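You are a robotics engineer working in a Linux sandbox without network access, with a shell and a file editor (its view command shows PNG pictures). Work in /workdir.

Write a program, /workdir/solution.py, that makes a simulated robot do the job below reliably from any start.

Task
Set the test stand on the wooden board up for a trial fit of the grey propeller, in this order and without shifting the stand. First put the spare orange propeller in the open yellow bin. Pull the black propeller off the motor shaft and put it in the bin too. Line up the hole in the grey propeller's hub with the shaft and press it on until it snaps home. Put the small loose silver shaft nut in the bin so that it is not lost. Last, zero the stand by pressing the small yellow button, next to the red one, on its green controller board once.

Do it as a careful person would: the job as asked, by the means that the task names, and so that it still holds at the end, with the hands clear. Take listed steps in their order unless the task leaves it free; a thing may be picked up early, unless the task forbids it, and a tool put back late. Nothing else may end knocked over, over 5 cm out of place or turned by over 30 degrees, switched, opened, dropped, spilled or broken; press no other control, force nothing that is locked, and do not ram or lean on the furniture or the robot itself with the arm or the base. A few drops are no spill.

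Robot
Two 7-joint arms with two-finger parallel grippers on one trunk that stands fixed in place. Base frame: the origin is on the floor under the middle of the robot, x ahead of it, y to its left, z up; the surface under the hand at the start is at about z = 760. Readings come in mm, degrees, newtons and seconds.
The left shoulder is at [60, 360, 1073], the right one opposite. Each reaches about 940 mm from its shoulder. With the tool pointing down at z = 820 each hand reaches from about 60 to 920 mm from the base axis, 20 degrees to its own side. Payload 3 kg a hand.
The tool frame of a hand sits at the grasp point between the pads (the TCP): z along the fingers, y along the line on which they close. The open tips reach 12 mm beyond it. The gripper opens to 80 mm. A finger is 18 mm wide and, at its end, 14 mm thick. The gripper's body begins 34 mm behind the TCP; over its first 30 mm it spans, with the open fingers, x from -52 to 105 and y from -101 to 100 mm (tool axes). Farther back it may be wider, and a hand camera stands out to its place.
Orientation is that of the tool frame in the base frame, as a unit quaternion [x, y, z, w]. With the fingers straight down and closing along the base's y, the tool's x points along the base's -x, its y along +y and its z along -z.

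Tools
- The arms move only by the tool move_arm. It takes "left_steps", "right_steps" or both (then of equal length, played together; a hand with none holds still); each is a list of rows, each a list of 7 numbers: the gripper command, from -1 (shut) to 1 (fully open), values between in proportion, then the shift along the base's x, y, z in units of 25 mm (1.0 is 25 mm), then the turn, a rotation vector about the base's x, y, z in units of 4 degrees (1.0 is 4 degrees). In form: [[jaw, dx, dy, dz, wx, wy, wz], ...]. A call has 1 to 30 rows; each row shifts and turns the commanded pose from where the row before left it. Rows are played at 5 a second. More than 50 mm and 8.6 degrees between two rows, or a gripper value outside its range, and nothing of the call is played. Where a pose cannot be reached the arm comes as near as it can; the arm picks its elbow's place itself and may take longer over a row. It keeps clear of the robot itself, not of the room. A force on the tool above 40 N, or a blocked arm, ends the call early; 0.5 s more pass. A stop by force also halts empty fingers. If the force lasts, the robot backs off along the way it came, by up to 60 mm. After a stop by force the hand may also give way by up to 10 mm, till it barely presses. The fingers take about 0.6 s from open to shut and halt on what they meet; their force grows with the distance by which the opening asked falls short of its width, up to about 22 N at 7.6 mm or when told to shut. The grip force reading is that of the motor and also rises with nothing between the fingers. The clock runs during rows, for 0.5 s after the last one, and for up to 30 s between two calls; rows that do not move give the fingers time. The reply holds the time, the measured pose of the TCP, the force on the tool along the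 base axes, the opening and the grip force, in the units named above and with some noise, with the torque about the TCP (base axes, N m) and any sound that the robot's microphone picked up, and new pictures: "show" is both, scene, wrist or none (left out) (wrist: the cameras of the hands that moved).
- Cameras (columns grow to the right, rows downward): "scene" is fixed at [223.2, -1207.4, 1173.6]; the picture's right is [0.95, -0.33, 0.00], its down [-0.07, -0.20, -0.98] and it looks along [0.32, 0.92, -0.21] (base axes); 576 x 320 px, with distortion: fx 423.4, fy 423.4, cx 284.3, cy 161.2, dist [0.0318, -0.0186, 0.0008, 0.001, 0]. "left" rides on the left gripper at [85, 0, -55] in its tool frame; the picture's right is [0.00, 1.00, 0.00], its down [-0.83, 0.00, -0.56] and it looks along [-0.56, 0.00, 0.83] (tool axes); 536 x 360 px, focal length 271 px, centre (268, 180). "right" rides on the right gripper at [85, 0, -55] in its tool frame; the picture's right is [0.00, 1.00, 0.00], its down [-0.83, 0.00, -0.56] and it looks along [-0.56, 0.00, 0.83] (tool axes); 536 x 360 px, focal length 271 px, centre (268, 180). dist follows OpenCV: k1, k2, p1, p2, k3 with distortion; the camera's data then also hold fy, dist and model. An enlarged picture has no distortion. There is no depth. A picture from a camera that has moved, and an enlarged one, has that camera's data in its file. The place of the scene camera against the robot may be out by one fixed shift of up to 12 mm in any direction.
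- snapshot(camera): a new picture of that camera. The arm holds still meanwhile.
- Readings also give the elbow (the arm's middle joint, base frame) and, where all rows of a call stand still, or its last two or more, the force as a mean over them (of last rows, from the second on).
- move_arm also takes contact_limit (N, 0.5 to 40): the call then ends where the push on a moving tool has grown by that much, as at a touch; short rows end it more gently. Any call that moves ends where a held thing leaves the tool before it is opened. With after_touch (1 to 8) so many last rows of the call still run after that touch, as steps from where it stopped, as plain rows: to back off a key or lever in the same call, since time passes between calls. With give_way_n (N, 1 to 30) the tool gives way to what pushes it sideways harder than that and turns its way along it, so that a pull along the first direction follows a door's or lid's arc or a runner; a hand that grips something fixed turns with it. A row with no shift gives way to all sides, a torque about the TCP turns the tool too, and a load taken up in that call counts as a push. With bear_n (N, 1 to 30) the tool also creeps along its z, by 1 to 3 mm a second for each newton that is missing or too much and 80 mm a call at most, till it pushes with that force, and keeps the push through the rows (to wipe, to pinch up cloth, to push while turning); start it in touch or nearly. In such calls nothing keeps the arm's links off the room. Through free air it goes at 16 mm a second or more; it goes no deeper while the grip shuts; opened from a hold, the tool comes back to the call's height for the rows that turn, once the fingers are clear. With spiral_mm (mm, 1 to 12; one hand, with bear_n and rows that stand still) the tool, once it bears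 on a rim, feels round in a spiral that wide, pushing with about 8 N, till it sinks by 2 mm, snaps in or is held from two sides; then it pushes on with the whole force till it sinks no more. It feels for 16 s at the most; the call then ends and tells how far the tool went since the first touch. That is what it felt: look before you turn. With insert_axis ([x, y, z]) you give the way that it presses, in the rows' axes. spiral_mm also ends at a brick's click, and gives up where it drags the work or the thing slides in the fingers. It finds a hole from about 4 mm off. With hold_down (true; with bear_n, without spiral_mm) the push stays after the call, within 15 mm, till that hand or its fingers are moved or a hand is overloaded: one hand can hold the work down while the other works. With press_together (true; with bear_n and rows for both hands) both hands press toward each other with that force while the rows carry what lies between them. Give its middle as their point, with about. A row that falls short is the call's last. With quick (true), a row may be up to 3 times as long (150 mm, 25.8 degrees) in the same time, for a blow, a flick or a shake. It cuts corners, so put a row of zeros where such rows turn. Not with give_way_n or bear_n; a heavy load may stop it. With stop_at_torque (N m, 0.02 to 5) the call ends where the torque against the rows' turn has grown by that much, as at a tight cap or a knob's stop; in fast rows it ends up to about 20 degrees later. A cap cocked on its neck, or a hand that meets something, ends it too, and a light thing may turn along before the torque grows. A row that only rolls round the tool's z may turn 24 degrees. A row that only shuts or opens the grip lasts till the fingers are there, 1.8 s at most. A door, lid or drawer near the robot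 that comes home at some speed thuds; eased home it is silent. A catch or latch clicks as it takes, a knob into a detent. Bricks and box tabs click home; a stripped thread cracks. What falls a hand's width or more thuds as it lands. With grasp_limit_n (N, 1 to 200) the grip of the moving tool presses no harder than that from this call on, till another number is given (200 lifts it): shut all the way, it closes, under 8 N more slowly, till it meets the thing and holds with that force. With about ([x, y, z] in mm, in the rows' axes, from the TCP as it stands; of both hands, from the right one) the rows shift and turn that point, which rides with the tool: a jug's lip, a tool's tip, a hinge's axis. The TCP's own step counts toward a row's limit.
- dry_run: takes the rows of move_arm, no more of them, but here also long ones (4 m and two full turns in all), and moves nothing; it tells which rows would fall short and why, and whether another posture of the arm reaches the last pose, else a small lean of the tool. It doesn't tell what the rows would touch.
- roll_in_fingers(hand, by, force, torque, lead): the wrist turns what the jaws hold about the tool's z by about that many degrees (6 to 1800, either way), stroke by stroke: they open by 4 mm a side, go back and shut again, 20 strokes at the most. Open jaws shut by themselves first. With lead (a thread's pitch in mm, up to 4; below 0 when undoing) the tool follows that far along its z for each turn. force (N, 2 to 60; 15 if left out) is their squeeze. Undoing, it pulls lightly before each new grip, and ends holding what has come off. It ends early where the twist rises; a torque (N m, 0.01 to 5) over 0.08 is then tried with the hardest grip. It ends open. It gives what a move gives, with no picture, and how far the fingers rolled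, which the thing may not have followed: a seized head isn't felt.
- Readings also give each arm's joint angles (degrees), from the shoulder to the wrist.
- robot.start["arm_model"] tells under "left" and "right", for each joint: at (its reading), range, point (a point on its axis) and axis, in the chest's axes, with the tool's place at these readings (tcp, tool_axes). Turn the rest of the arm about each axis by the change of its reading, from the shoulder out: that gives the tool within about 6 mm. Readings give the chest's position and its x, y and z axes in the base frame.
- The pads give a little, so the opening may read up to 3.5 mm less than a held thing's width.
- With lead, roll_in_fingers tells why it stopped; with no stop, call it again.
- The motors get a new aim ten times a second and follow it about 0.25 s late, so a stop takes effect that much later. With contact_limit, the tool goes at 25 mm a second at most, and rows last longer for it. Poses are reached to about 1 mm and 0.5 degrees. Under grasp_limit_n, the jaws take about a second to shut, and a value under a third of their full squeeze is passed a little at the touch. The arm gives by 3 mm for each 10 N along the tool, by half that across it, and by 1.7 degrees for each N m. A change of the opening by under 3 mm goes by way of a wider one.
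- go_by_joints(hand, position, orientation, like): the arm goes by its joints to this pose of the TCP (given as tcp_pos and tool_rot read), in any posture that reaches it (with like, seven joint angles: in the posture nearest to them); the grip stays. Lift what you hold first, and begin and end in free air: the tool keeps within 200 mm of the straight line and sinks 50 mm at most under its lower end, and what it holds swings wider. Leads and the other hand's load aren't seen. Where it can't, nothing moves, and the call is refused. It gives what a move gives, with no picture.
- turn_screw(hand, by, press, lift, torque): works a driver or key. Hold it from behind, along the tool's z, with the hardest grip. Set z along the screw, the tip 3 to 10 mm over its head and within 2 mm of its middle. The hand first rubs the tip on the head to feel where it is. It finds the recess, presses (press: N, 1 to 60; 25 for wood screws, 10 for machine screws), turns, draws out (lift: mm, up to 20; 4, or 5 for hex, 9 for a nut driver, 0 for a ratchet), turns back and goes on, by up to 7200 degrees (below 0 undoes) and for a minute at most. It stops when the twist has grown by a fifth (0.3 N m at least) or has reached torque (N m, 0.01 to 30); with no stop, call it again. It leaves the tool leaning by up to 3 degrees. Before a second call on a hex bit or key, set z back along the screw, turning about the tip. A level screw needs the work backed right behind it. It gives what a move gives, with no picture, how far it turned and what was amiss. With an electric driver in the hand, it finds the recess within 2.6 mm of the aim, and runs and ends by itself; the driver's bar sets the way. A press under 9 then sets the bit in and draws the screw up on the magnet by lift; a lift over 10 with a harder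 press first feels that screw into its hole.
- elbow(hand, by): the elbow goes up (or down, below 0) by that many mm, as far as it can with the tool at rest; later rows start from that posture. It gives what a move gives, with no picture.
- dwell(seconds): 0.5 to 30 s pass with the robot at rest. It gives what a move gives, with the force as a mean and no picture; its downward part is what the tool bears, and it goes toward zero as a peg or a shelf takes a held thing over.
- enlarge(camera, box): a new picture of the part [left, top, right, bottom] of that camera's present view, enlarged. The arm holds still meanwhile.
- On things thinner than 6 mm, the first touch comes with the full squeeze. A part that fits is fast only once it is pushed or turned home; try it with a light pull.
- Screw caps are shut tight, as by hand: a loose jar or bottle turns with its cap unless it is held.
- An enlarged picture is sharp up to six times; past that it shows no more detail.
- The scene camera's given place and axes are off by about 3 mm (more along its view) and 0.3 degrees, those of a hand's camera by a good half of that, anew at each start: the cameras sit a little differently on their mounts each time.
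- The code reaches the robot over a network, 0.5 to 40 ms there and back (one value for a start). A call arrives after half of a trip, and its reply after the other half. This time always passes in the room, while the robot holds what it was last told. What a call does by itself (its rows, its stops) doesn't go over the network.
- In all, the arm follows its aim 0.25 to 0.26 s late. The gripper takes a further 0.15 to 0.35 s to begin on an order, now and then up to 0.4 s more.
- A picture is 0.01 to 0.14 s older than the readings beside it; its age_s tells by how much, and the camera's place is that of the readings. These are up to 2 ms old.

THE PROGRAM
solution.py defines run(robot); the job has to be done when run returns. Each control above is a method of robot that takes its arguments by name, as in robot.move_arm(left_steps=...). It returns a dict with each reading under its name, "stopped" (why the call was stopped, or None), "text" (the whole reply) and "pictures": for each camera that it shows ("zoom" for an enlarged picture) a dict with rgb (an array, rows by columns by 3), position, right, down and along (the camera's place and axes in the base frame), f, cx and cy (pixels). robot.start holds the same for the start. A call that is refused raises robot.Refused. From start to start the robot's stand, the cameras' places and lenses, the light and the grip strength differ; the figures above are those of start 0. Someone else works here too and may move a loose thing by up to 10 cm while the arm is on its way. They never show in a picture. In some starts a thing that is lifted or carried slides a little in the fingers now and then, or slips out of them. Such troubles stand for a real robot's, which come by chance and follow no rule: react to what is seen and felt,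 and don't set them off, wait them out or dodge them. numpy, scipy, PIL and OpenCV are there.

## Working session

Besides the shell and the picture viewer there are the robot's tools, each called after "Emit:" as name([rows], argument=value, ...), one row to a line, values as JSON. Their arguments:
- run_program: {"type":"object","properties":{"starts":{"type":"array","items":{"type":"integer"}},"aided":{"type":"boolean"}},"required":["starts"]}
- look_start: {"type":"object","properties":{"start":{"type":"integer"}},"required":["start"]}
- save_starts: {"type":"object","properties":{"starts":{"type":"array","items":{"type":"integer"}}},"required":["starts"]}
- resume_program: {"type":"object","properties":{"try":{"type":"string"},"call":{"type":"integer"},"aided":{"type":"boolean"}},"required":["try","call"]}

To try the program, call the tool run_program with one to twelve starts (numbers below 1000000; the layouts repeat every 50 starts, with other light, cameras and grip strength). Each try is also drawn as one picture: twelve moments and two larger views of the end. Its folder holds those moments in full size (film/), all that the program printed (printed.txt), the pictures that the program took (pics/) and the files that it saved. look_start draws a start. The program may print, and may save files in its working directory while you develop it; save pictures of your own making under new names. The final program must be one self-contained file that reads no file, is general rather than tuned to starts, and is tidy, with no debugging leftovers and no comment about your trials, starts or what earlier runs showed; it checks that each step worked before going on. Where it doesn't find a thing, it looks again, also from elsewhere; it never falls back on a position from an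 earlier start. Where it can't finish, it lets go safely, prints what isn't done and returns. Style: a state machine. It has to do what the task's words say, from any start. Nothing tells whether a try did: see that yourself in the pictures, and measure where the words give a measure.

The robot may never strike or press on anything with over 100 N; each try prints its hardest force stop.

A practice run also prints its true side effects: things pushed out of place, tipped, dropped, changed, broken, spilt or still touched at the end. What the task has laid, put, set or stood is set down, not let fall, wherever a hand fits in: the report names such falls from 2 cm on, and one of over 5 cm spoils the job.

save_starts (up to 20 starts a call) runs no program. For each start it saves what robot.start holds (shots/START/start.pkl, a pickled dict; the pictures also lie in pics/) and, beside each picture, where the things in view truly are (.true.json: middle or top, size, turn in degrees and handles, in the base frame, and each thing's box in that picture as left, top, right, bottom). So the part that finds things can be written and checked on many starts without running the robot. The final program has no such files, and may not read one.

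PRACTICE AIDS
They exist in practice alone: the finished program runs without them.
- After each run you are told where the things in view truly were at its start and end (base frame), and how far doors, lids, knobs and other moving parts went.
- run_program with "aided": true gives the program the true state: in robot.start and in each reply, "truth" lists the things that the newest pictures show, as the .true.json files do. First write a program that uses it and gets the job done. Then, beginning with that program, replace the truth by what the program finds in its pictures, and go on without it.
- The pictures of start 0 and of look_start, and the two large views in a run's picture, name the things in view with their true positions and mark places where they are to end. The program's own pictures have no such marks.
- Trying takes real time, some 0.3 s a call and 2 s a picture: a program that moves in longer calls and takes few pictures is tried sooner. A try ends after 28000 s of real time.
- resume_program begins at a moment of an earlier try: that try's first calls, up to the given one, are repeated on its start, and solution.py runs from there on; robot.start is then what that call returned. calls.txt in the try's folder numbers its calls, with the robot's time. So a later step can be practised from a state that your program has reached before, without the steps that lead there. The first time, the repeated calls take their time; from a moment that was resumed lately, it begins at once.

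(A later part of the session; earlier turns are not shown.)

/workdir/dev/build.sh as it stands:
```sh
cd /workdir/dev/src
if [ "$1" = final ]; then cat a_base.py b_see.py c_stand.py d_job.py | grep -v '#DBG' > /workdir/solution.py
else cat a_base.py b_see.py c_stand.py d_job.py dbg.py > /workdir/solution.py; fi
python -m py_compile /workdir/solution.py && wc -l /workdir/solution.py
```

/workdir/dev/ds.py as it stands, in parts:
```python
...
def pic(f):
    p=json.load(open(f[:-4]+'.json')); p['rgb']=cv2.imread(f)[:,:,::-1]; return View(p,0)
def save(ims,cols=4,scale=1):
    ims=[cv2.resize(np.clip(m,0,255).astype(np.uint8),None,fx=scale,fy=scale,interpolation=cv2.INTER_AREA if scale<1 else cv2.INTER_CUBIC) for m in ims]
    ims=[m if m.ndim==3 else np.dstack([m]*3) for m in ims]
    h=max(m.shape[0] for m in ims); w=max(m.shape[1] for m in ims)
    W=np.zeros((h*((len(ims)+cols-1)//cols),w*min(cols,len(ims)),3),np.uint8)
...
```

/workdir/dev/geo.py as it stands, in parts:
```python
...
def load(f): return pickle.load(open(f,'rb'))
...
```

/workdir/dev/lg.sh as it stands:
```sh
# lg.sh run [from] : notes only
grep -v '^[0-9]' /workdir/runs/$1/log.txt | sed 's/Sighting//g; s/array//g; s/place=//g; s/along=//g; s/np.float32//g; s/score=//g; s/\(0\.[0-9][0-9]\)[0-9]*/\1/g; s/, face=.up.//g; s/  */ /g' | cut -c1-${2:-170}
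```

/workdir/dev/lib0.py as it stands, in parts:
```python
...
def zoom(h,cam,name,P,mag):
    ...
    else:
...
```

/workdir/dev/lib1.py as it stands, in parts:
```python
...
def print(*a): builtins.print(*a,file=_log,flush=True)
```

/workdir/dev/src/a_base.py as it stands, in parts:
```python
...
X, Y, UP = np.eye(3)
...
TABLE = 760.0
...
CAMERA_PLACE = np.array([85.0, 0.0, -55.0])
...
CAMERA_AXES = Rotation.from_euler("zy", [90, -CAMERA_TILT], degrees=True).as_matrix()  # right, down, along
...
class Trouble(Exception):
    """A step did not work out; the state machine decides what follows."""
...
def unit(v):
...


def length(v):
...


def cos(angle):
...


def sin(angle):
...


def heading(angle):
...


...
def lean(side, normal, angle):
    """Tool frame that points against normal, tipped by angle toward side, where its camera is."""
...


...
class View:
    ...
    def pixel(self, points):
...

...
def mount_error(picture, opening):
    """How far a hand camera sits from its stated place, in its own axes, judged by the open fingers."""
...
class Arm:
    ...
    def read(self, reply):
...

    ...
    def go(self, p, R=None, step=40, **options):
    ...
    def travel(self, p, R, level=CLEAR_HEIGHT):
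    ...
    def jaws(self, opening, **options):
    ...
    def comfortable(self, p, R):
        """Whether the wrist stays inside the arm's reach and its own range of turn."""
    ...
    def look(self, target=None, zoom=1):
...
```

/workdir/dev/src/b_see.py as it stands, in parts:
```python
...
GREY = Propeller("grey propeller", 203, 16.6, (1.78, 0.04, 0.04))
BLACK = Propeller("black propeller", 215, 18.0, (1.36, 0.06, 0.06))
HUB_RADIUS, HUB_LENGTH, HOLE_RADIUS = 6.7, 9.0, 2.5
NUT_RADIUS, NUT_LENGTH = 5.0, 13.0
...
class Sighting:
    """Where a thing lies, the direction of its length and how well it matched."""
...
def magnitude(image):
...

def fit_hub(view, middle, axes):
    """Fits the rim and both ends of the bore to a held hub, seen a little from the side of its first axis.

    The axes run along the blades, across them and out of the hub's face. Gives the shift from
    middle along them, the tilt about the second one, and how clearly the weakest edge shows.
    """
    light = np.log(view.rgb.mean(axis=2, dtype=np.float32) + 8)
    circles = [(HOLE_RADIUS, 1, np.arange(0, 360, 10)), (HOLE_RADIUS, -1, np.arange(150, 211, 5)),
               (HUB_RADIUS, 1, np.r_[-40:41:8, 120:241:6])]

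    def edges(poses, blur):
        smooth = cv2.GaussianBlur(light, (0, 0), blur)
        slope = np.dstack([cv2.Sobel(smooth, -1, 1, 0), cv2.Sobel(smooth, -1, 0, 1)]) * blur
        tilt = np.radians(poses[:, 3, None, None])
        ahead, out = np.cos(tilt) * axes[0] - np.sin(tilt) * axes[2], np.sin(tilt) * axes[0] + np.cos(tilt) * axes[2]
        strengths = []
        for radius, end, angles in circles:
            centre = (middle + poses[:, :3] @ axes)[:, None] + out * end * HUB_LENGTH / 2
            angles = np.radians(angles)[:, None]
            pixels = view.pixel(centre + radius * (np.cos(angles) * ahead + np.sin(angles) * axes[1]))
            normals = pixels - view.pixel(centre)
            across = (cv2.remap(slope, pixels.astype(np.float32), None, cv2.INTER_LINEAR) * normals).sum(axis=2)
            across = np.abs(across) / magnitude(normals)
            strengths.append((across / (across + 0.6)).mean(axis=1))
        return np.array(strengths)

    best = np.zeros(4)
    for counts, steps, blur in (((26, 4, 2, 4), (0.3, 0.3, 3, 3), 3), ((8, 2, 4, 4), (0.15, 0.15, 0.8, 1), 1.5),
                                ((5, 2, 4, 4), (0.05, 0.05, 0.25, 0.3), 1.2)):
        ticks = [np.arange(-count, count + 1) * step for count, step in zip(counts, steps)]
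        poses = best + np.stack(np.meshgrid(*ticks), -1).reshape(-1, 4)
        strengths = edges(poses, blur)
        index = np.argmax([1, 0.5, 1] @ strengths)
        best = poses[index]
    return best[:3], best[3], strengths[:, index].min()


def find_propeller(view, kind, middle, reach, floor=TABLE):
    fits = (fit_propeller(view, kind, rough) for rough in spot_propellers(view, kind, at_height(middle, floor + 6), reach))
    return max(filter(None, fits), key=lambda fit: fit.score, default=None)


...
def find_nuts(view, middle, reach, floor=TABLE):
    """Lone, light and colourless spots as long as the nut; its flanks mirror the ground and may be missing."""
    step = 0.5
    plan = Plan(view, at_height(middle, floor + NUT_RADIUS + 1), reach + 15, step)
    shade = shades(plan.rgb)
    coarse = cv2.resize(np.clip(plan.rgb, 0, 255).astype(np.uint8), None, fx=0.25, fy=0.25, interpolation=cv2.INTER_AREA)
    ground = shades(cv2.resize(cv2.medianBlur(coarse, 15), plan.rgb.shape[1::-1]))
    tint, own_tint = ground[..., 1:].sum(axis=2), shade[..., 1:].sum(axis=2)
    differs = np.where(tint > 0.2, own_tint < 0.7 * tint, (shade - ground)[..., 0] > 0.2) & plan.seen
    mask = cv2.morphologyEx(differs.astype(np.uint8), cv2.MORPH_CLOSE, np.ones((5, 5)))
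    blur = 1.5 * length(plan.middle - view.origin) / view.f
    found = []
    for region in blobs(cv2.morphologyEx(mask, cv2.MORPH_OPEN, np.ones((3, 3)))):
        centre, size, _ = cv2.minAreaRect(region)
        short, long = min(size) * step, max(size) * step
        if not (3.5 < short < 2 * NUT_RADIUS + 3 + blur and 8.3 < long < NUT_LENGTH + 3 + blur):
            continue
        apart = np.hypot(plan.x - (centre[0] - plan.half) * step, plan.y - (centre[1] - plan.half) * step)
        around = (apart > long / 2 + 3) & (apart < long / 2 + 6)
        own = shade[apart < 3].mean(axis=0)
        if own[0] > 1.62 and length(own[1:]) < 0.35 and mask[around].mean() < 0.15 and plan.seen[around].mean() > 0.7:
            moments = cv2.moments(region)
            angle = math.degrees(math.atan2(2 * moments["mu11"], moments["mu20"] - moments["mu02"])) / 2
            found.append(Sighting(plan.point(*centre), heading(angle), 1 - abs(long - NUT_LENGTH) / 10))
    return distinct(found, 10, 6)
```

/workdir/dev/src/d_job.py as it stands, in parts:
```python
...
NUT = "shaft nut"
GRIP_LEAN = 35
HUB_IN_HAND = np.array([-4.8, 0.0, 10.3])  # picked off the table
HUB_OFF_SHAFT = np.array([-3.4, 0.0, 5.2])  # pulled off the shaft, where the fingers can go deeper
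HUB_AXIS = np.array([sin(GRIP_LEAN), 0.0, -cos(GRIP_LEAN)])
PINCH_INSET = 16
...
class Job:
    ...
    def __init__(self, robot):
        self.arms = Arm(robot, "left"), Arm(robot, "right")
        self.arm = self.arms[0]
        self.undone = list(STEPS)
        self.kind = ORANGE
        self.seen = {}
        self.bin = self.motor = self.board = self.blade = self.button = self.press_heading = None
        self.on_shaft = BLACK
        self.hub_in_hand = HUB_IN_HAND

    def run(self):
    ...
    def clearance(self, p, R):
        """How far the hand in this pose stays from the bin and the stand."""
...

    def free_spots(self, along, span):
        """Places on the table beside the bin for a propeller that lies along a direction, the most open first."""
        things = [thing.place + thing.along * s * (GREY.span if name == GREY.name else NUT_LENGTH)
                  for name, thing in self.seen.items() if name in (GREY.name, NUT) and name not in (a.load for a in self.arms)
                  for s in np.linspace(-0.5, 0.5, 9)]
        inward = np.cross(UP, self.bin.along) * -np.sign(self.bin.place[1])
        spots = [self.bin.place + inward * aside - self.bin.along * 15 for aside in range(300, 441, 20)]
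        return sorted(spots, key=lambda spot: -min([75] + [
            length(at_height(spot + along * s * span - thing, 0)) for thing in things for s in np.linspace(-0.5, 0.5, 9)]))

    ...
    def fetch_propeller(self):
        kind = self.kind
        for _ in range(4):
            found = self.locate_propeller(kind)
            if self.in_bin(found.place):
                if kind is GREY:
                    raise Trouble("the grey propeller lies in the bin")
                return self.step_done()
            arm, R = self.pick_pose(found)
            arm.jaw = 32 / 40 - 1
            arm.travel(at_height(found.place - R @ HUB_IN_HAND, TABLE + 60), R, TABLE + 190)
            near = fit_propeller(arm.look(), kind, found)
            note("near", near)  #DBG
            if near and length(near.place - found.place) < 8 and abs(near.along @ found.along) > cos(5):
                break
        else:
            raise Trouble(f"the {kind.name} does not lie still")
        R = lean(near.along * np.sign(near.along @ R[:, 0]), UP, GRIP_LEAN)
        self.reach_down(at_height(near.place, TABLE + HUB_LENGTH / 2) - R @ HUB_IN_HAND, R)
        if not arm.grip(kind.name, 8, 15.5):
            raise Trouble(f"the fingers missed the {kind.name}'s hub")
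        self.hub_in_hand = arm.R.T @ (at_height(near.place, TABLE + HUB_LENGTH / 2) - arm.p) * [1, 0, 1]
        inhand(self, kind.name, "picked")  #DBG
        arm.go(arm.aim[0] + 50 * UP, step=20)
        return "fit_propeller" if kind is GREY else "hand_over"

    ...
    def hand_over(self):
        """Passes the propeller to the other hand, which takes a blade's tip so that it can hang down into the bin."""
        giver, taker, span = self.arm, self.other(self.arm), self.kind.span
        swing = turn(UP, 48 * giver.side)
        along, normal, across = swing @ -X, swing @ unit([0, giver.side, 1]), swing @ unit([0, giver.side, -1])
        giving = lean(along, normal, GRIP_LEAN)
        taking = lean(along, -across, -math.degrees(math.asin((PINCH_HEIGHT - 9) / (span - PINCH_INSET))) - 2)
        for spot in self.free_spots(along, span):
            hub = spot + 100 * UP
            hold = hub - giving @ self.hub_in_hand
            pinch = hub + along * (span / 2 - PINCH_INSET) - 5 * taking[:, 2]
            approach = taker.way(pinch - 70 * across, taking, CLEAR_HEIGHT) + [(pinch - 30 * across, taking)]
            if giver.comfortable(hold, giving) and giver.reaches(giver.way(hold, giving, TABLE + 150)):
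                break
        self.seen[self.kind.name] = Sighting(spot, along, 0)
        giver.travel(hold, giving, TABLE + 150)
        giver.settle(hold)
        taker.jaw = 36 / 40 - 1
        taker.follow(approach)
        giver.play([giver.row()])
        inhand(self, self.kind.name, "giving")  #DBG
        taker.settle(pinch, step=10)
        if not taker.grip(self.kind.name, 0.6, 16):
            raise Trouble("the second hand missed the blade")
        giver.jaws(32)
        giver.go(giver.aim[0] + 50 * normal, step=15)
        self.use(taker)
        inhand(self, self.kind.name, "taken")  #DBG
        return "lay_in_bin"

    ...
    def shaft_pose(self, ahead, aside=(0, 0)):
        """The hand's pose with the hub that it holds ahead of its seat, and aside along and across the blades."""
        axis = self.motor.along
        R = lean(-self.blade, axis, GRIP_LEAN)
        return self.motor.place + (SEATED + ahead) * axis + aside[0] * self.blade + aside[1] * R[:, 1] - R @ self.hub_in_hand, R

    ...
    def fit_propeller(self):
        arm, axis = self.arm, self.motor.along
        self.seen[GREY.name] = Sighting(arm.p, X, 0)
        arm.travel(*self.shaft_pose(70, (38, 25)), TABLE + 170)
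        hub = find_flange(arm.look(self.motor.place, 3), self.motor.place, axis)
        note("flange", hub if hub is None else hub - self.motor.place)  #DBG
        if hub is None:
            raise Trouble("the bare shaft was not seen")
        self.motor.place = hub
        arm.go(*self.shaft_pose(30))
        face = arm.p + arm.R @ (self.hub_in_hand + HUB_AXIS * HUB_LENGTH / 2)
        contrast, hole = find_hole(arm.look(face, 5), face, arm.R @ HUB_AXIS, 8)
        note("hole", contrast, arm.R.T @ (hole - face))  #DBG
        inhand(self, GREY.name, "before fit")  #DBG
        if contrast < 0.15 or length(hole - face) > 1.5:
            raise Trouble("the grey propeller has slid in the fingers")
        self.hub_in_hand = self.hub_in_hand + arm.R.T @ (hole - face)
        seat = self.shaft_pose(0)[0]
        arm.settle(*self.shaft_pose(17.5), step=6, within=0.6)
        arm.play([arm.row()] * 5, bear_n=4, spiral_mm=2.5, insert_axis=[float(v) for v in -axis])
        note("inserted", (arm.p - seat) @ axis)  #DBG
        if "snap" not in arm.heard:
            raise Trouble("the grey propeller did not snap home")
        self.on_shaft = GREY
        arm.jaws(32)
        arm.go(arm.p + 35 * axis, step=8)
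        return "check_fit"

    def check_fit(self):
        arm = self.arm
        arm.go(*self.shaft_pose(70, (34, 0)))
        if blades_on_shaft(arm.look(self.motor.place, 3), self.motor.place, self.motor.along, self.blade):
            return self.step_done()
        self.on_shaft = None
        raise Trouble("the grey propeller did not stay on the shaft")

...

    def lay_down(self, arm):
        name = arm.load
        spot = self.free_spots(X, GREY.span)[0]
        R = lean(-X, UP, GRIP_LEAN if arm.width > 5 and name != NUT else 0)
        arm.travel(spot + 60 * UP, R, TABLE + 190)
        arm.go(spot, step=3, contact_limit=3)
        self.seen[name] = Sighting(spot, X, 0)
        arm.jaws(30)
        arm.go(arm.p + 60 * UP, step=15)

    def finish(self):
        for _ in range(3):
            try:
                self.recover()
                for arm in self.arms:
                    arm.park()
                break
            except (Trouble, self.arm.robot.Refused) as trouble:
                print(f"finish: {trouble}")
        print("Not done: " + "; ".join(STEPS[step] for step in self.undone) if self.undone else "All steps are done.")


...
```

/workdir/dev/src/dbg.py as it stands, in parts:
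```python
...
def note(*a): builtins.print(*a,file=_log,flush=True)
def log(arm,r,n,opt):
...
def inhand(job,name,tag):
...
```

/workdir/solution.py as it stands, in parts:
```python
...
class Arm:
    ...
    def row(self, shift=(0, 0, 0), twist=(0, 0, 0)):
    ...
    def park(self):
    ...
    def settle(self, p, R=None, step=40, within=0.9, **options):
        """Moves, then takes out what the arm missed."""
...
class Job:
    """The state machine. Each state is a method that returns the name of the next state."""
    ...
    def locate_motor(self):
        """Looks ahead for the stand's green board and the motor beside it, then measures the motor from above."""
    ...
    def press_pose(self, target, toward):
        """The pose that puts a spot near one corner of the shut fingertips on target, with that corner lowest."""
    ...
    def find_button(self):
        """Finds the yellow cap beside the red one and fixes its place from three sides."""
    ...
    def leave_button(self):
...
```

View /workdir/dev/m.png

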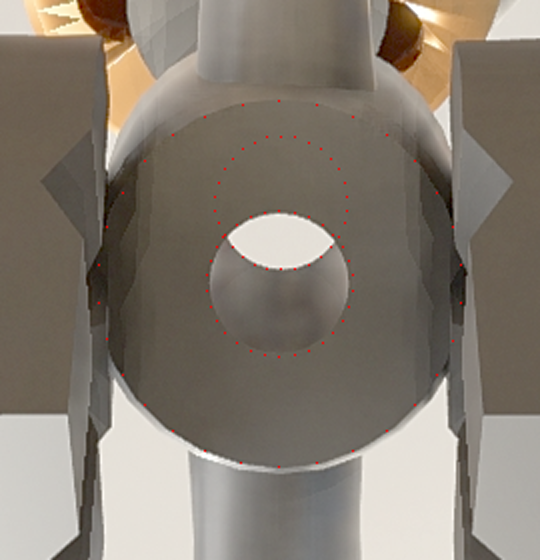

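```bash
cd /workdir/dev; python - <<'E'
s=open('src/b_see.py').read()
s=s.replace("HOLE_RADIUS = 6.7, 9.0, 2.5","HOLE_RADIUS = 6.8, 9.0, 2.55")
s=s.replace('''    return best[:3], best[3], strengths[:, index].min()
''','''    shift, sight = best[:3], axes @ (middle - view.origin)
    if abs(shift[2]) < 2.5:  # less than the picture tells about depth
        shift = shift - sight * shift[2] / sight[2]
    return shift, best[3], strengths[:, index].min()
''')
s=s.replace("        index = np.argmax([1, 0.5, 1] @ strengths)\n        best = poses[index]\n","        index = np.argmax([1, 0.5, 1] @ strengths)\n        best = poses[index]\n        note('hub',best,strengths[:,index])  #DBG\n")
open('src/b_see.py','w').write(s)
s=open('src/d_job.py').read()
a=s.index("        face = arm.p + arm.R @"); b=s.index("        seat = self.shaft_pose(0)[0]")
s=s[:a]+'''        self.measure_held_hub()
'''+s[b:]
s=s.replace('''    def check_fit(self):''','''    def measure_held_hub(self):
        """Corrects the hub's place and tilt in the hand by a close look at it."""
        arm = self.arm
        view = arm.look(arm.p + arm.R @ self.hub_in_hand, 4)
        shift, tilt, clarity = fit_hub(view, arm.p + arm.R @ self.hub_in_hand, HUB_AXES @ arm.R.T)
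        self.hub_in_hand, self.hub_lean = self.hub_in_hand + shift @ HUB_AXES, GRIP_LEAN + tilt
        note("held hub", shift, tilt, clarity)  #DBG
        inhand(self, GREY.name, "before fit")  #DBG
        if clarity < 0.3 or abs(tilt) > 9 or self.hub_in_hand[0] < -8.5 or self.hub_in_hand[2] > 13.5:
            raise Trouble("the grey propeller has slid too far in the fingers")

    def check_fit(self):''')
s=s.replace("HUB_AXIS = np.array([sin(GRIP_LEAN), 0.0, -cos(GRIP_LEAN)])","HUB_AXES = np.array([[cos(GRIP_LEAN), 0, sin(GRIP_LEAN)], [0, 1, 0], [sin(GRIP_LEAN), 0, -cos(GRIP_LEAN)]])")
s=s.replace("R = lean(-self.blade, axis, GRIP_LEAN)","R = lean(-self.blade, axis, self.hub_lean)")
s=s.replace("        self.hub_in_hand = HUB_IN_HAND\n","        self.hub_in_hand, self.hub_lean = HUB_IN_HAND, GRIP_LEAN\n")
s=s.replace("- arm.p) * [1, 0, 1]\n","- arm.p) * [1, 0, 1]\n        self.hub_lean = GRIP_LEAN\n")
a=s.index("    def lay_down"); b=s.index("    def finish")
s=s[:a]+'''    def lay_down(self, arm):
        name = arm.load
        slant = 0 if name == NUT else GRIP_LEAN if arm.width > 5 else -20
        for spot in self.free_spots(X, GREY.span, 230):
            for side in (-X, X):
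                R = lean(side, UP, slant)
                if arm.comfortable(spot + 15 * UP, R) and self.clearance(spot + 15 * UP, R) > 10:
                    arm.travel(spot + 45 * UP, R, TABLE + 190)
                    arm.go(spot, step=3, contact_limit=3)
                    self.seen[name] = Sighting(spot, X, 0)
                    arm.jaws(30)
                    arm.go(arm.p + 60 * UP, step=15)
                    return
        raise Trouble(f"there is no place for the {name}")

'''+s[b:]
s=s.replace("def free_spots(self, along, span):","def free_spots(self, along, span, nearest):").replace("for aside in range(300, 441, 20)]","for aside in range(nearest, 441, 20)]").replace("self.free_spots(along, span):","self.free_spots(along, span, 300):")
open('src/d_job.py','w').write(s)
E
bash build.sh
```

```text
1341 /workdir/solution.py
```

Emit:
run_program(starts=[11,42], aided=true)

```text
start 11: the program ran to its end; ended at 846 s after 336 calls; force stops 0; side effects: none; picture: runs/027_start11/film.png
truly, at the start (base frame, mm): orange propeller middle [550.0, -220.0, 765.0], turned -90.0 degrees; parts bin middle [550.0, 230.0, 822.0], turned -90.0 degrees; motor bell middle [827.0, -63.0, 874.0], turned to 0.0 degrees (shut 0.0, open 360.0); black propeller middle [811.0, -47.0, 874.0], turned -134.0 degrees; spinner nut middle [643.0, -120.0, 765.0], turned -90.0 degrees; marker pen middle [460.0, -400.0, 769.0], turned -90.0 degrees; pliers middle [785.0, 267.0, 768.0], turned -8.0 degrees; grey propeller middle [580.0, 0.0, 765.0], turned 0.0 degrees
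truly, at the end (base frame, mm): parts bin middle [550.0, 230.0, 822.0], turned -90.0 degrees; motor bell middle [828.0, -63.0, 874.0], turned to 16.1 degrees (shut 0.0, open 360.0); spinner nut middle [643.0, -120.0, 765.0], turned -90.0 degrees; marker pen middle [460.0, -400.0, 769.0], turned -90.0 degrees; 4 mm hex key middle [730.0, -415.0, 762.0], turned -70.0 degrees; plug adapter middle [781.0, 397.0, 764.0], turned -75.0 degrees; pliers middle [785.0, 267.0, 768.0], turned -8.0 degrees
truly, parts that move: motor bell turns from 0 (shut) to 360 (open) degrees: 0 at the start, -0.7 to 16.1 on the way, 16.1 at the end; zero button slides from 0 (shut) to 1 (open) mm: -0 at the start, -0 to -0 on the way, -0 at the end
fetch_nut: the shaft nut does not lie still
fetch_nut: the shaft nut does not lie still
fetch_nut: the shaft nut does not lie still
fetch_nut: the shaft nut does not lie still
fetch_nut: the shaft nut does not lie still
fetch_nut: the shaft nut does not lie still
fetch_nut: the shaft nut does not lie still
Not done: the shaft nut is not in the bin; the stand is not zeroed

start 42: the program ran to its end; ended at 876 s after 356 calls; force stops 0; side effects: none; picture: runs/027_start42/film.png
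truly, at the start (base frame, mm): orange propeller middle [400.0, -220.0, 765.0], turned -90.0 degrees; parts bin middle [400.0, 230.0, 822.0], turned -90.0 degrees; motor bell middle [677.0, -63.0, 874.0], turned to 0.0 degrees (shut 0.0, open 360.0); black propeller middle [661.0, -47.0, 874.0], turned -134.0 degrees; spinner nut middle [493.0, -120.0, 765.0], turned -90.0 degrees; pliers middle [635.0, 267.0, 768.0], turned -8.0 degrees; motor wire middle [780.0, -22.0, 796.0]; motor wire middle [780.0, -18.0, 792.0]; sleeved power module middle [774.0, 12.0, 773.0], turned 161.0 degrees; motor wire middle [783.0, -26.0, 796.0]; plug adapter middle [631.0, 396.0, 764.0], turned -75.0 degrees; module plug middle [733.0, -31.0, 773.0], turned 106.0 degrees; module lead middle [757.0, -21.0, 774.0]; module lead middle [755.0, -23.0, 773.0]; taped harness middle [781.0, -40.0, 794.0]; silicone soldering mat middle [844.0, 260.0, 761.0], turned -93.0 degrees
truly, at the end (base frame, mm): parts bin middle [400.0, 230.0, 822.0], turned -90.0 degrees; motor bell middle [677.0, -63.0, 874.0], turned to -0.3 degrees (shut 0.0, open 360.0); spinner nut middle [493.0, -120.0, 765.0], turned -90.0 degrees; 4 mm hex key middle [580.0, -415.0, 762.0], turned -70.0 degrees; marker pen middle [310.0, -400.0, 769.0], turned -90.0 degrees; pliers middle [635.0, 267.0, 768.0], turned -8.0 degrees; small battery middle [635.0, -530.0, 778.0], turned 178.0 degrees; logger's USB plug middle [707.0, -399.0, 764.0], turned 96.0 degrees; big battery middle [680.0, -180.0, 781.0], turned 148.0 degrees; cross screwdriver middle [770.0, 463.0, 775.0], turned 3.0 degrees; small battery's balance plug middle [746.0, -506.0, 769.0], turned -80.0 degrees; battery lead middle [729.0, -549.0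, 774.0]; grey propeller middle [660.0, -47.0, 874.0], turned 46.0 degrees; battery lead middle [728.0, -556.0, 774.0]; cell key middle [619.0, -662.0, 783.0], slid to -0.0 (shut 0.0, open 2.0); cell checker middle [632.0, -661.0, 773.0], turned -82.0 degrees
truly, parts that move: motor bell turns from 0 (shut) to 360 (open) degrees: 0 at the start, -0.3 to 0 on the way, -0.3 at the end; cell key slides from 0 (shut) to 2 (open) mm: -0 at the start, -0 to -0 on the way, -0 at the end
fit_propeller: the grey propeller has slid too far in the fingers
fetch_nut: the shaft nut does not lie still
fetch_nut: the shaft nut does not lie still
fetch_nut: the shaft nut does not lie still
fetch_nut: the shaft nut does not lie still
fetch_nut: the shaft nut does not lie still
fetch_nut: the shaft nut does not lie still
fetch_nut: the shaft nut does not lie still
Not done: the shaft nut is not in the bin; the stand is not zeroed
```

```bash
cd /workdir; for s in 11 42; do bash dev/lg.sh 027_start$s | sed -n '/fetch_propeller grey/,/recover nut/p' | grep -v "^hub \|^close" | head -24; done; cd dev; cat > v9.py <<'E'
exec(open('/workdir/dev/ds.py').read())
ims=[]
for s in (11,42):
    fs=sorted(glob.glob(f'/workdir/runs/027_start{s}/pics/*.png'))
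    ims+=[cv2.imread(f)[:,:,::-1] for f in fs[-2:]]
save(ims,4,0.7)
E
python v9.py
```

```text
>>>> fetch_propeller grey
near (([580.9, 0.5, 766. ]), ([1., 0., 0.]), 0.74)
 TRUE grey propeller picked (([-4.3, -0.8, 10.8]), [580.0, 0.0, 765.0], 0.0, 0, [760.0, 769.0]) believed [-5.3 -0. 10.7]
>>>> fit_propeller grey
flange [-0.3 -0.3 -0.3]
held hub [ 0. -0. 0.] 1.0 0.60
 TRUE grey propeller before fit (([-4.4, -0.3, 10.7]), [789.0, -25.0, 876.0], 47.0, 90, [796.0, 957.0]) believed [-5.3 -0. 10.7]
inserted -0.96
>>>> check_fit grey
>>>> fetch_nut nut
near []
near []
near []
near []
>>>> recover nut
>>>> fetch_propeller grey
near (([429.1, -1.2, 766. ]), ([1., 0., 0.]), 0.71)
 TRUE grey propeller picked (([-5.2, 1.3, 9.7]), [430.0, 0.0, 765.0], 0.0, 0, [760.0, 769.0]) believed [-4.7 0. 10.6]
>>>> fit_propeller grey
flange [-0. -0. -0.1]
held hub [3.1 0. 6.2] -9.6 0.53
 TRUE grey propeller before fit (([-4.8, 0.6, 10.3]), [638.0, -27.0, 874.0], 46.0, 90, [794.0, 954.0]) believed [1.4 0. 7.3]
>>>> recover grey
>>>> fetch_propeller grey
near (([378.8, -3. , 766. ]), ([1., 0., 0.]), 0.73)
 TRUE grey propeller picked (([-5.5, 0.6, 10. ]), [380.0, -3.0, 765.0], 0.0, 0, [761.0, 770.0]) believed [-4.8 0. 11. ]
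>>>> fit_propeller grey
flange [ 0. 0. -0.]
held hub [-0.3 -0.2 0. ] 0.3 0.55
 TRUE grey propeller before fit (([-4.7, 0.6, 9.8]), [639.0, -27.0, 875.0], 46.0, 90, [794.0, 955.0]) believed [-5. -0.2 10.9]
inserted -1.3396657628939876
>>>> check_fit grey
>>>> fetch_nut nut
near []
near []
near []
near []
>>>> recover nut
```

View /workdir/dev/m.png

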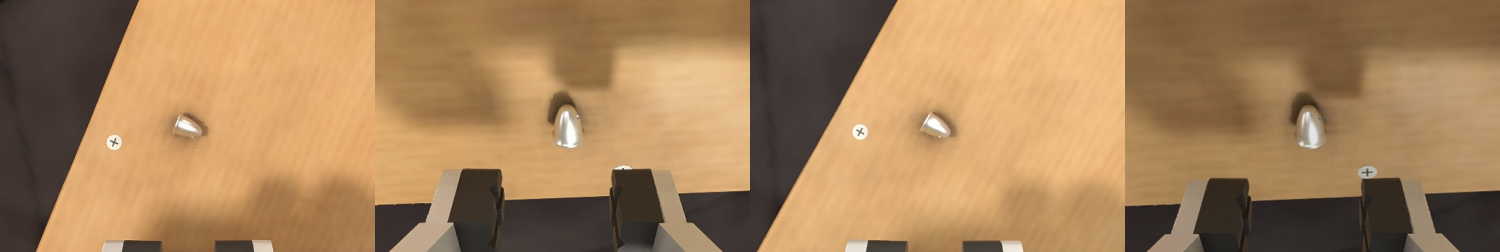

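```bash
cd /workdir/dev; grep "^hub " ../runs/027_start42/log.txt ../runs/027_start11/log.txt | cut -d: -f2; cat > hubs.py <<'E'
exec(open('/workdir/dev/ds.py').read())
def note(*a): pass
def hubviews(run):
    out=[]
    p0=json.load(open(run+'/pics/000_left.json')); p0['rgb']=cv2.imread(run+'/pics/000_left.png')[:,:,::-1]
    m=mount_error(p0,80.); m=np.zeros(3) if m is None else CAMERA_AXES@m
    for f in sorted(glob.glob(run+'/pics/*zoom.png')):
        j=json.load(open(f[:-4]+'.json'))
        if not (3.6<j['f']/p0['f']<5.4) or abs(j['along'][2])>0.5: continue
        v=pic(f); a=heading(136.5); R=lean(-(heading(46.5)*cos(46)+UP*sin(46)),a,35)
        # undo the zoom's own turn: take the rotation from the log
        out.append((f,v,m,j))
    return out
if __name__=='__main__':
    ims=[]
    for r in sys.argv[1:]:
        for f,v,m,j in hubviews('/workdir/runs/'+r): ims.append((v.rgb/255.)**.5*255); print(f[-24:],j['f'],j['cx'],j['cy'])
    save(ims,3,1)
E
python hubs.py 027_start42 027_start11
```

```text
hub [ 3.  0.  6. -9.] [0.6 0.8 0.7]
hub [ 3.  0.  6. -9.] [0.6 0.7 0.6]
hub [ 3.1  0.   6.2 -9.6] [0.5 0.6 0.6]
hub [0.9 0.  3.  3. ] [0.6 0.9 0.6]
hub [ 0.3 -0.1  1.4  0. ] [0.6 0.8 0.6]
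hub [ 0.1 -0.1  1.1  0.3] [0.6 0.9 0.6]
hub [0. 0. 0. 3.] [0.6 0.9 0.6]
hub [0.6 0.  1.6 1. ] [0.6 0.9 0.6]
hub [0.5 0.  1.4 1. ] [0.6 0.9 0.6]
tart42/pics/135_zoom.png 1083.4 292.0 -224.0
tart42/pics/162_zoom.png 1083.4 292.0 -224.0
tart11/pics/137_zoom.png 1083.4 276.0 -204.0
```

View /workdir/dev/m.png

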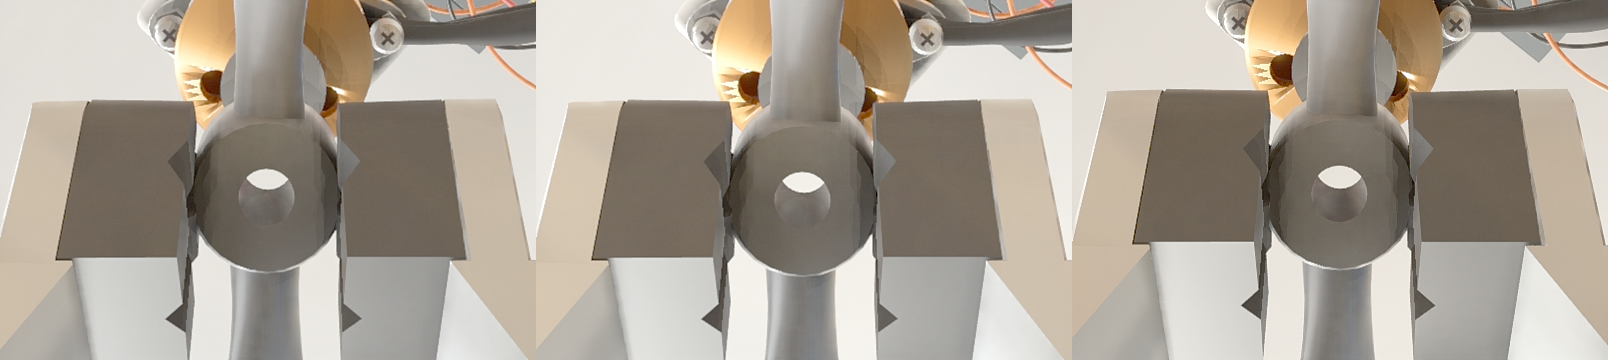

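```bash
cd /workdir/dev; python - <<'E'
s=open('src/b_see.py').read()
a=s.index('def fit_hub'); b=s.index('def find_propeller(')
s=s[:a]+'''def fit_hub(view, middle, axes):
    """Fits the rim and both ends of the bore to a held hub, seen a little from the side of its first axis.

    The axes run along the blades, across them and out of the hub's face. Gives the shift from
    middle along them, the tilt about the second one, and how clearly the weakest edge shows.
    """
    light = np.log(view.rgb.mean(axis=2, dtype=np.float32) + 8)

    def edge(centres, radius, angles, blur):
        smooth = cv2.GaussianBlur(light, (0, 0), blur)
        slope = np.dstack([cv2.Sobel(smooth, -1, 1, 0), cv2.Sobel(smooth, -1, 0, 1)]) * blur
        ring = np.column_stack([np.cos(np.radians(angles)), np.sin(np.radians(angles))]) @ axes[:2]
        pixels = view.pixel(centres[:, None] + radius * ring)
        normals = pixels - view.pixel(centres[:, None])
        across = (cv2.remap(slope, pixels.astype(np.float32), None, cv2.INTER_LINEAR) * normals).sum(axis=2)
        across = np.abs(across) / magnitude(normals)
        return (across / (across + 0.6)).mean(axis=1)

    face = expected = middle + axes[2] * HUB_LENGTH / 2
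    sight = unit(face - view.origin)
    for counts, steps, blur in (((32, 5, 4), (0.25, 0.25, 2), 2.5), ((5, 5, 8), (0.06, 0.06, 0.3), 1.2)):
        ticks = [np.arange(-count, count + 1) * step for count, step in zip(counts, steps)]
        faces = face + np.stack(np.meshgrid(*ticks), -1).reshape(-1, 3) @ np.array([axes[0], axes[1], sight])
        bore, rim = edge(faces, HOLE_RADIUS, np.arange(0, 360, 10), blur), edge(faces, HUB_RADIUS, np.r_[-40:41:8, 120:241:6], blur)
        best = np.argmax(bore + rim)
        face = faces[best]
    note("face", axes @ (face - expected), bore[best], rim[best])  #DBG
    depth = (face - expected) @ axes[2]
    if abs(depth) < 2.5:  # less than the picture tells about depth
        face = face - sight * depth / (sight @ axes[2])
    tilts = np.arange(-5, 14, 0.25)
    outward = np.column_stack([np.sin(np.radians(tilts)), 0 * tilts, np.cos(np.radians(tilts))]) @ axes
    far_end = edge(face - outward * HUB_LENGTH, HOLE_RADIUS, np.arange(150, 211, 5), 1.2)
    tilt = np.argmax(far_end)
    shift = axes @ (face - outward[tilt] * HUB_LENGTH / 2 - middle)
    return shift, tilts[tilt], min(bore[best], rim[best], far_end[tilt] - 0.25)


'''+s[b:]
s=s.replace('''    blur = 1.5 * length(plan.middle - view.origin) / view.f
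''','''    sight = view.origin - plan.middle
    blur = 1.5 * length(sight) / view.f
    expected = NUT_LENGTH + 2 * NUT_RADIUS * (length(sight) / sight[2] - 1)
''').replace("8.3 < long < NUT_LENGTH + 3 + blur","8.3 < long < expected + 3 + blur").replace("abs(long - NUT_LENGTH) / 10","abs(long - expected) / 10")
open('src/b_see.py','w').write(s)
E
cat >> ds.py <<'E'
def note(*a): print('  ',*a)
E
cat > t11.py <<'E'
exec(open('/workdir/dev/ds.py').read())
HA=np.array([[cos(35),0,sin(35)],[0,1,0],[sin(35),0,-cos(35)]])
for run,n,G in (('027_start42',135,[-4.7,0,10.6]),('027_start42',162,[-4.8,0,11]),('027_start11',137,[-5.3,0,10.7])):
    run='/workdir/runs/'+run
    p0=json.load(open(run+'/pics/000_left.json')); p0['rgb']=cv2.imread(run+'/pics/000_left.png')[:,:,::-1]
    m=CAMERA_AXES@mount_error(p0,80.)
    v=pic(f'{run}/pics/{n}_zoom.png'); R=v.axes.T@CAMERA_AXES.T; p=v.origin-R@CAMERA_PLACE; v.origin=v.origin+R@m
    print(fit_hub(v,p+R@G,HA@R.T)); print(fit_hub(v,p+R@(G+np.array([3,0,-4])@HA),HA@R.T))
for s,c in ((11,[643,-120,765]),(42,[493,-120,765])):
    fs=sorted(glob.glob(f'/workdir/runs/027_start{s}/pics/*.png')); print(find_nuts(pic(fs[-1]),np.array(c),20))
E
python t11.py; bash build.sh
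```

```text
   face [ 0.66 -0.11  0.75] 0.5540497284057337 0.647862584869362
(array([ 0.36, -0.13,  0.  ]), np.float64(0.25), np.float64(0.5540497284057337))
   face [-2.31 -0.15  4.84] 0.5587171614482612 0.6444751943539065
(array([-2.33, -0.15,  4.84]), np.float64(0.25), np.float64(0.5587171614482612))
   face [ 0.49 -0.15  1.78] 0.5576326410828424 0.6356561900380786
(array([-0.22, -0.19,  0.  ]), np.float64(0.5), np.float64(0.5576326410828424))
   face [-2.52 -0.13  5.79] 0.558361894504992 0.636627476219932
(array([-2.56, -0.13,  5.79]), np.float64(0.5), np.float64(0.558361894504992))
   face [ 0.85 -0.11  1.51] 0.6063020523286816 0.6238486881949411
(array([ 0.26, -0.12,  0.  ]), np.float64(0.75), np.float64(0.6063020523286816))
   face [-2.17 -0.09  5.44] 0.6089684989054819 0.6250437538011003
(array([-2.23, -0.09,  5.44]), np.float64(0.75), np.float64(0.6089684989054819))
[Sighting(place=array([ 646.  , -119.75,  766.  ]), along=array([ 1.  , -0.02,  0.  ]), score=np.float64(0.963899676165919), face='up')]
[Sighting(place=array([ 498.25, -123.5 ,  766.  ]), along=array([ 1.  , -0.02,  0.  ]), score=np.float64(0.9007155175439895), face='up')]
1340 /workdir/solution.py
```

```bash
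cd /workdir/dev; sed -i 's/HOLE_RADIUS = 6.8, 9.0/HOLE_RADIUS = 6.9, 9.0/' src/b_see.py; bash build.sh
```

```text
1340 /workdir/solution.py
```

Emit:
run_program(starts=[11,2], aided=true)

```text
start 11: the program ran to its end; ended at 325 s after 168 calls; force stops 0; side effects: none; picture: runs/028_start11/film.png
truly, at the start (base frame, mm): orange propeller middle [550.0, -220.0, 765.0], turned -90.0 degrees; parts bin middle [550.0, 230.0, 822.0], turned -90.0 degrees; motor bell middle [827.0, -63.0, 874.0], turned to 0.0 degrees (shut 0.0, open 360.0); black propeller middle [811.0, -47.0, 874.0], turned -134.0 degrees; spinner nut middle [643.0, -120.0, 765.0], turned -90.0 degrees; marker pen middle [460.0, -400.0, 769.0], turned -90.0 degrees; pliers middle [785.0, 267.0, 768.0], turned -8.0 degrees; grey propeller middle [580.0, 0.0, 765.0], turned 0.0 degrees
truly, at the end (base frame, mm): orange propeller middle [566.0, 220.0, 769.0], turned 16.0 degrees; parts bin middle [553.0, 231.0, 822.0], turned -90.0 degrees; motor bell middle [827.0, -63.0, 874.0], turned to -0.4 degrees (shut 0.0, open 360.0); black propeller middle [541.0, 239.0, 769.0], turned 162.0 degrees; spinner nut middle [557.0, 289.0, 769.0], turned -37.0 degrees; zero button middle [910.0, -183.0, 785.0], slid to -0.0 (shut 0.0, open 1.0); marker pen middle [460.0, -400.0, 769.0], turned -90.0 degrees; 4 mm hex key middle [730.0, -415.0, 762.0], turned -70.0 degrees; plug adapter middle [781.0, 397.0, 764.0], turned -75.0 degrees; pliers middle [785.0, 267.0, 768.0], turned -8.0 degrees
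truly, parts that move: motor bell turns from 0 (shut) to 360 (open) degrees: 0 at the start, -0.4 to 0 on the way, -0.4 at the end; zero button slides from 0 (shut) to 1 (open) mm: -0 at the start, -0 to -0 on the way, -0 at the end; record button slides from 0 (shut) to 1 (open) mm: -0 at the start, -0 to -0 on the way, -0 at the end
All steps are done.

start 2: the program ran to its end; ended at 306 s after 167 calls; force stops 0; side effects: none; picture: runs/028_start2/film.png
truly, at the start (base frame, mm): orange propeller middle [500.0, -270.0, 765.0], turned -90.0 degrees; parts bin middle [500.0, 180.0, 822.0], turned -90.0 degrees; motor bell middle [777.0, -113.0, 874.0], turned to 0.0 degrees (shut 0.0, open 360.0); black propeller middle [761.0, -97.0, 874.0], turned -134.0 degrees; spinner nut middle [593.0, -170.0, 765.0], turned -90.0 degrees; big battery middle [780.0, -230.0, 781.0], turned 148.0 degrees; marker pen middle [410.0, -450.0, 769.0], turned -90.0 degrees; grey propeller middle [530.0, -50.0, 765.0], turned 0.0 degrees; 4 mm hex key middle [680.0, -465.0, 762.0], turned -70.0 degrees
truly, at the end (base frame, mm): orange propeller middle [520.0, 167.0, 769.0], turned 33.0 degrees; parts bin middle [499.0, 179.0, 822.0], turned -90.0 degrees; motor bell middle [777.0, -113.0, 874.0], turned to -4.9 degrees (shut 0.0, open 360.0); black propeller middle [488.0, 182.0, 769.0], turned 164.0 degrees; spinner nut middle [498.0, 241.0, 769.0], turned -180.0 degrees; zero button middle [860.0, -233.0, 785.0], slid to -0.0 (shut 0.0, open 1.0); marker pen middle [410.0, -450.0, 769.0], turned -90.0 degrees; 4 mm hex key middle [680.0, -465.0, 762.0], turned -70.0 degrees; plug adapter middle [731.0, 346.0, 764.0], turned -75.0 degrees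; pliers middle [735.0, 217.0, 768.0], turned -8.0 degrees; small battery middle [735.0, -580.0, 778.0], turned 178.0 degrees; grey propeller middle [760.0, -97.0, 874.0], turned 46.0 degrees; big battery middle [780.0, -230.0, 781.0], turned 148.0 degrees
truly, parts that move: motor bell turns from 0 (shut) to 360 (open) degrees: 0 at the start, -4.9 to 0 on the way, -4.9 at the end; zero button slides from 0 (shut) to 1 (open) mm: -0 at the start, -0 to -0 on the way, -0 at the end; record button slides from 0 (shut) to 1 (open) mm: -0 at the start, -0 to -0 on the way, -0 at the end
All steps are done.
```

```bash
cd /workdir; ls runs/028_start11 runs/022* | head -30; for s in 11 2; do sed -n '/>>>> put_nut/,$p' runs/028_start$s/log.txt | sed 's/J \[[^]]*\]//; s/Sighting//g; s/array//g' | cut -c1-190; done | head -70
```

```text
runs/022_start10:
calls.txt
film
film.png
log.txt
off.pkl
pics
printed.txt
solution.py

runs/022_start32:
calls.txt
film
film.png
log.txt
off.pkl
pics
printed.txt
solution.py

runs/028_start11:
calls.txt
film
film.png
log.txt
pics
printed.txt
solution.py
>>>> put_nut nut
277 left 20 [551.5 285.3 911.2] F [-1.2  0.2  0.2] w 9.2    
282 left 23 [552.  283.6 802.7] F [0.9 0.1 0.3] w 9.2    {'contact_limit': 4}
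285 left 12 [553.1 284.3 784.6] F [0.1 0.5 1.6] w 9.2   stopped in row 11 (left hand): the force on the tool changed by as much as was asked; the  {'contact_limit': 3}
   TRUE spinner nut down (([ 0.4, -0.1,  5.9]), [553.0, 288.0, 780.0], -1.0, 127, [772.0, 788.0]) believed [-4.3 -0.2 11.5]
287 left 4 [553.1 284.3 784.7] F [-0.1 -0.7 -0.1] w 19.6    
290 left 12 [552.2 283.  934.8] F [-0.5  1.2 -0.3] w 19.6    
>>>> check_nut nut
295 left 21 [592.  233.4 966.9] F [0.  0.1 0.1] w 19.6    
in bin []
>>>> find_button zero
297 left 10 [ 479.7  377.3 1079.5] F [ 0.2 -0.7  0.2] w 19.6    
303 right 25 [ 894.9 -186.8  966.9] F [ 0.1  0.1 -0.9] w 0.0    
305 right 5 [ 842.3 -225.7  901. ] F [-1.   0.3  0. ] w 0.0    
307 right 6 [ 911.2 -182.4  824.1] F [-0.1  0.2 -0.2] w 0.0    
button [ 910.1 -182.5  783.8] [ 910.3 -182.3  783. ] 0.3237379809450289
>>>> press_button zero
308 right 4 [ 910.3 -182.   804.1] F [0.1 0.4 0.2] w 0.0    
309 right 2 [ 914.9 -180.4  807.6] F [0.  0.7 0.5] w 0.0    
310 right 2 [ 914.8 -181.3  808.5] F [ 0.3 -0.1  0.1] w 0.0    
311 right 2 [ 914.9 -181.6  808.3] F [-0.4 -0.6 -0.1] w 0.0    
312 right 2 [ 913.3 -180.5  806.8] F [ 0.4  0.  -0.6] w 0.0    
313 right 2 [ 913.3 -180.7  806.1] F [ 1.2  0.2 -0.1] w 0.0    
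314 right 2 [ 913.3 -180.9  806. ] F [0.6 0.6 0.2] w 0.0  heard: click  
click at [-1.2  0.1  0.1]
316 right 7 [ 853.7 -192.7 1006.8] F [-1.1  0.7 -0.3] w 0.0    
318 right 4 [ 853.9 -192.6 1006.7] F [-0.7  0.1 -0.6] w 24.1    
319 right 6 [ 843.4 -197.  1029.7] F [ 0.6 -0.8  0.9] w 24.1    
325 right 24 [ 480.3 -379.7 1079.6] F [0.4 0.6 0.8] w 24.1    
>>>> put_nut nut
260 left 23 [499.4 231.5 911. ] F [-0.2  1.  -0.5] w 9.3    
266 left 23 [499.8 231.8 802.1] F [ 0.1 -0.1  0.3] w 9.3    {'contact_limit': 4}
268 left 12 [499.9 231.7 784.7] F [ 0.5 -0.5  0. ] w 9.3   stopped in row 11 (left hand): the force on the tool changed by as much as was asked; the  {'contact_limit': 3}
   TRUE spinner nut down (([ 1.9, -0.9,  8.3]), [499.0, 238.0, 779.0], -179.0, 56, [772.0, 787.0]) believed [-5.   0.2 10.9]
270 left 4 [499.8 232.2 784.9] F [-0.2  0.   0.1] w 20.3    
273 left 12 [499.2 232.3 934.2] F [0.3 0.6 0. ] w 20.3    
>>>> check_nut nut
278 left 21 [540.5 179.3 966.7] F [ 0.1 -0.4 -0.1] w 20.3    
in bin []
>>>> find_button zero
281 left 10 [ 480.1  379.8 1079.7] F [-0.8  0.  -0.3] w 20.3    
287 right 25 [ 846.8 -237.3  971. ] F [ 0.9  1.  -0.1] w 0.1    
288 right 5 [ 795.4 -272.7  905. ] F [ 0.1 -0.2  0.4] w 0.1    
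290 right 6 [ 865.8 -233.4  828.5] F [-0.5 -0.1 -0.1] w 0.1    
button [ 859.5 -233.   783.8] [ 859.5 -233.   783. ] 0.15840419662827873
>>>> press_button zero
292 right 4 [ 865.9 -231.9  807.7] F [-0.4 -0.6 -0.1] w 0.1    
293 right 2 [ 864.9 -230.4  807.8] F [-1.3  0.1 -0.5] w 0.1    
294 right 2 [ 864.8 -230.8  807.6] F [-0.6 -0.1  0.7] w 0.1    
294 right 2 [ 864.8 -230.9  805.8] F [-0.9 -0.7 -0.5] w 0.1    
295 right 2 [ 863.7 -231.1  805.6] F [ 0.2 -0.3 -0.2] w 0.1  heard: click  
click at [-1.6 -0.2  0.1]
297 right 7 [ 804.9 -239.4 1006.3] F [0.2 0.  0.2] w 0.1    
299 right 4 [ 804.9 -239.5 1005.9] F [ 0.5 -0.4 -0.2] w 24.0    
301 right 6 [ 797.3 -241.5 1029.2] F [ 0.   0.3 -0.1] w 24.0    
306 right 24 [ 481.9 -378.8 1080.6] F [ 0.  -0.7  0. ] w 24.0    
```

```bash
cd /workdir/dev; cat > e18.py <<'E'

def run(robot):
    J=Job(robot); J.undone=['zero']
    for a in J.arms: a.park()
    J.locate_motor(); J.find_button(); arm=J.arm
    p,R=J.press_pose(J.button,J.press_heading)
    arm.settle(p+8*UP,R,step=8,within=.7)
    r=robot.move_arm(right_steps=[arm.row(-4*UP)]*2+[arm.row()]*6+[arm.row(8*UP)]+[arm.row()])
    print(r['text'][-300:])
    J.leave_button()
E
bash build.sh; cat e18.py >> ../solution.py; cat > v9.py <<'E'
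exec(open('/workdir/dev/ds.py').read())
ims=[]
for s in (11,2):
    fs=sorted(glob.glob(f'/workdir/runs/028_start{s}/pics/*.png'))
    ims+=[cv2.imread(f)[:,:,::-1] for f in fs[-4:-3]+fs[-1:]]
    print(fs[-4])
save(ims,4,0.75)
E
python v9.py
```

```text
1340 /workdir/solution.py
/workdir/runs/028_start11/pics/180_left.png
/workdir/runs/028_start2/pics/180_left.png
```

Emit:
run_program(starts=[2], aided=true)

```text
start 2: the program ran to its end; ended at 37 s after 18 calls; force stops 0; side effects: none; picture: runs/029_start2/film.png
truly, at the start (base frame, mm): orange propeller middle [500.0, -270.0, 765.0], turned -90.0 degrees; parts bin middle [500.0, 180.0, 822.0], turned -90.0 degrees; motor bell middle [777.0, -113.0, 874.0], turned to 0.0 degrees (shut 0.0, open 360.0); black propeller middle [761.0, -97.0, 874.0], turned -134.0 degrees; spinner nut middle [593.0, -170.0, 765.0], turned -90.0 degrees; big battery middle [780.0, -230.0, 781.0], turned 148.0 degrees; marker pen middle [410.0, -450.0, 769.0], turned -90.0 degrees; grey propeller middle [530.0, -50.0, 765.0], turned 0.0 degrees; 4 mm hex key middle [680.0, -465.0, 762.0], turned -70.0 degrees
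truly, at the end (base frame, mm): orange propeller middle [500.0, -270.0, 765.0], turned -90.0 degrees; parts bin middle [500.0, 180.0, 822.0], turned -90.0 degrees; motor bell middle [777.0, -113.0, 874.0], turned to -0.0 degrees (shut 0.0, open 360.0); black propeller middle [761.0, -97.0, 874.0], turned -134.0 degrees; spinner nut middle [593.0, -170.0, 765.0], turned -90.0 degrees; zero button middle [861.0, -232.0, 785.0], slid to -0.0 (shut 0.0, open 1.0); jumper wire middle [919.0, -190.0, 832.0]; jumper wire middle [910.0, -152.0, 825.0]; jumper wire middle [934.0, -169.0, 831.0]; big battery middle [780.0, -230.0, 781.0], turned 148.0 degrees; jumper wire middle [923.0, -147.0, 831.0]; record button middle [867.0, -221.0, 785.0], slid to -0.0 (shut 0.0, open 1.0); jumper wire middle [917.0, -148.0, 819.0]; controller board middle [855.0, -197.0, 784.0], turned -28.0 degrees; balance wire middle [868.0, -267.0, 780.0]; balance wire middle [868.0, -268.0, 778.0]
truly, parts that move: motor bell turns from 0 (shut) to 360 (open) degrees: 0 at the start, 0 to 0 on the way, -0 at the end; zero button slides from 0 (shut) to 1 (open) mm: -0 at the start, -0 to -0 on the way, -0 at the end; record button slides from 0 (shut) to 1 (open) mm: -0 at the start, -0 to -0 on the way, -0 at the end
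finger_force: 21.1
right_joint angles: [-8.0, 63.1, 23.1, 70.9, -26.8, 28.0, -110.5]
right_elbow: [377.2, -372.0, 1148.1]
right joints allow a turn about the tool's z of: [270.0, -110.0]
chest position: [-0.0, -0.1, 1072.9]
chest axes: [[1.0, 0.0, 0.0], [0.0, 1.0, 0.0], [0.0, 0.0, 1.0]]
heard: click
```

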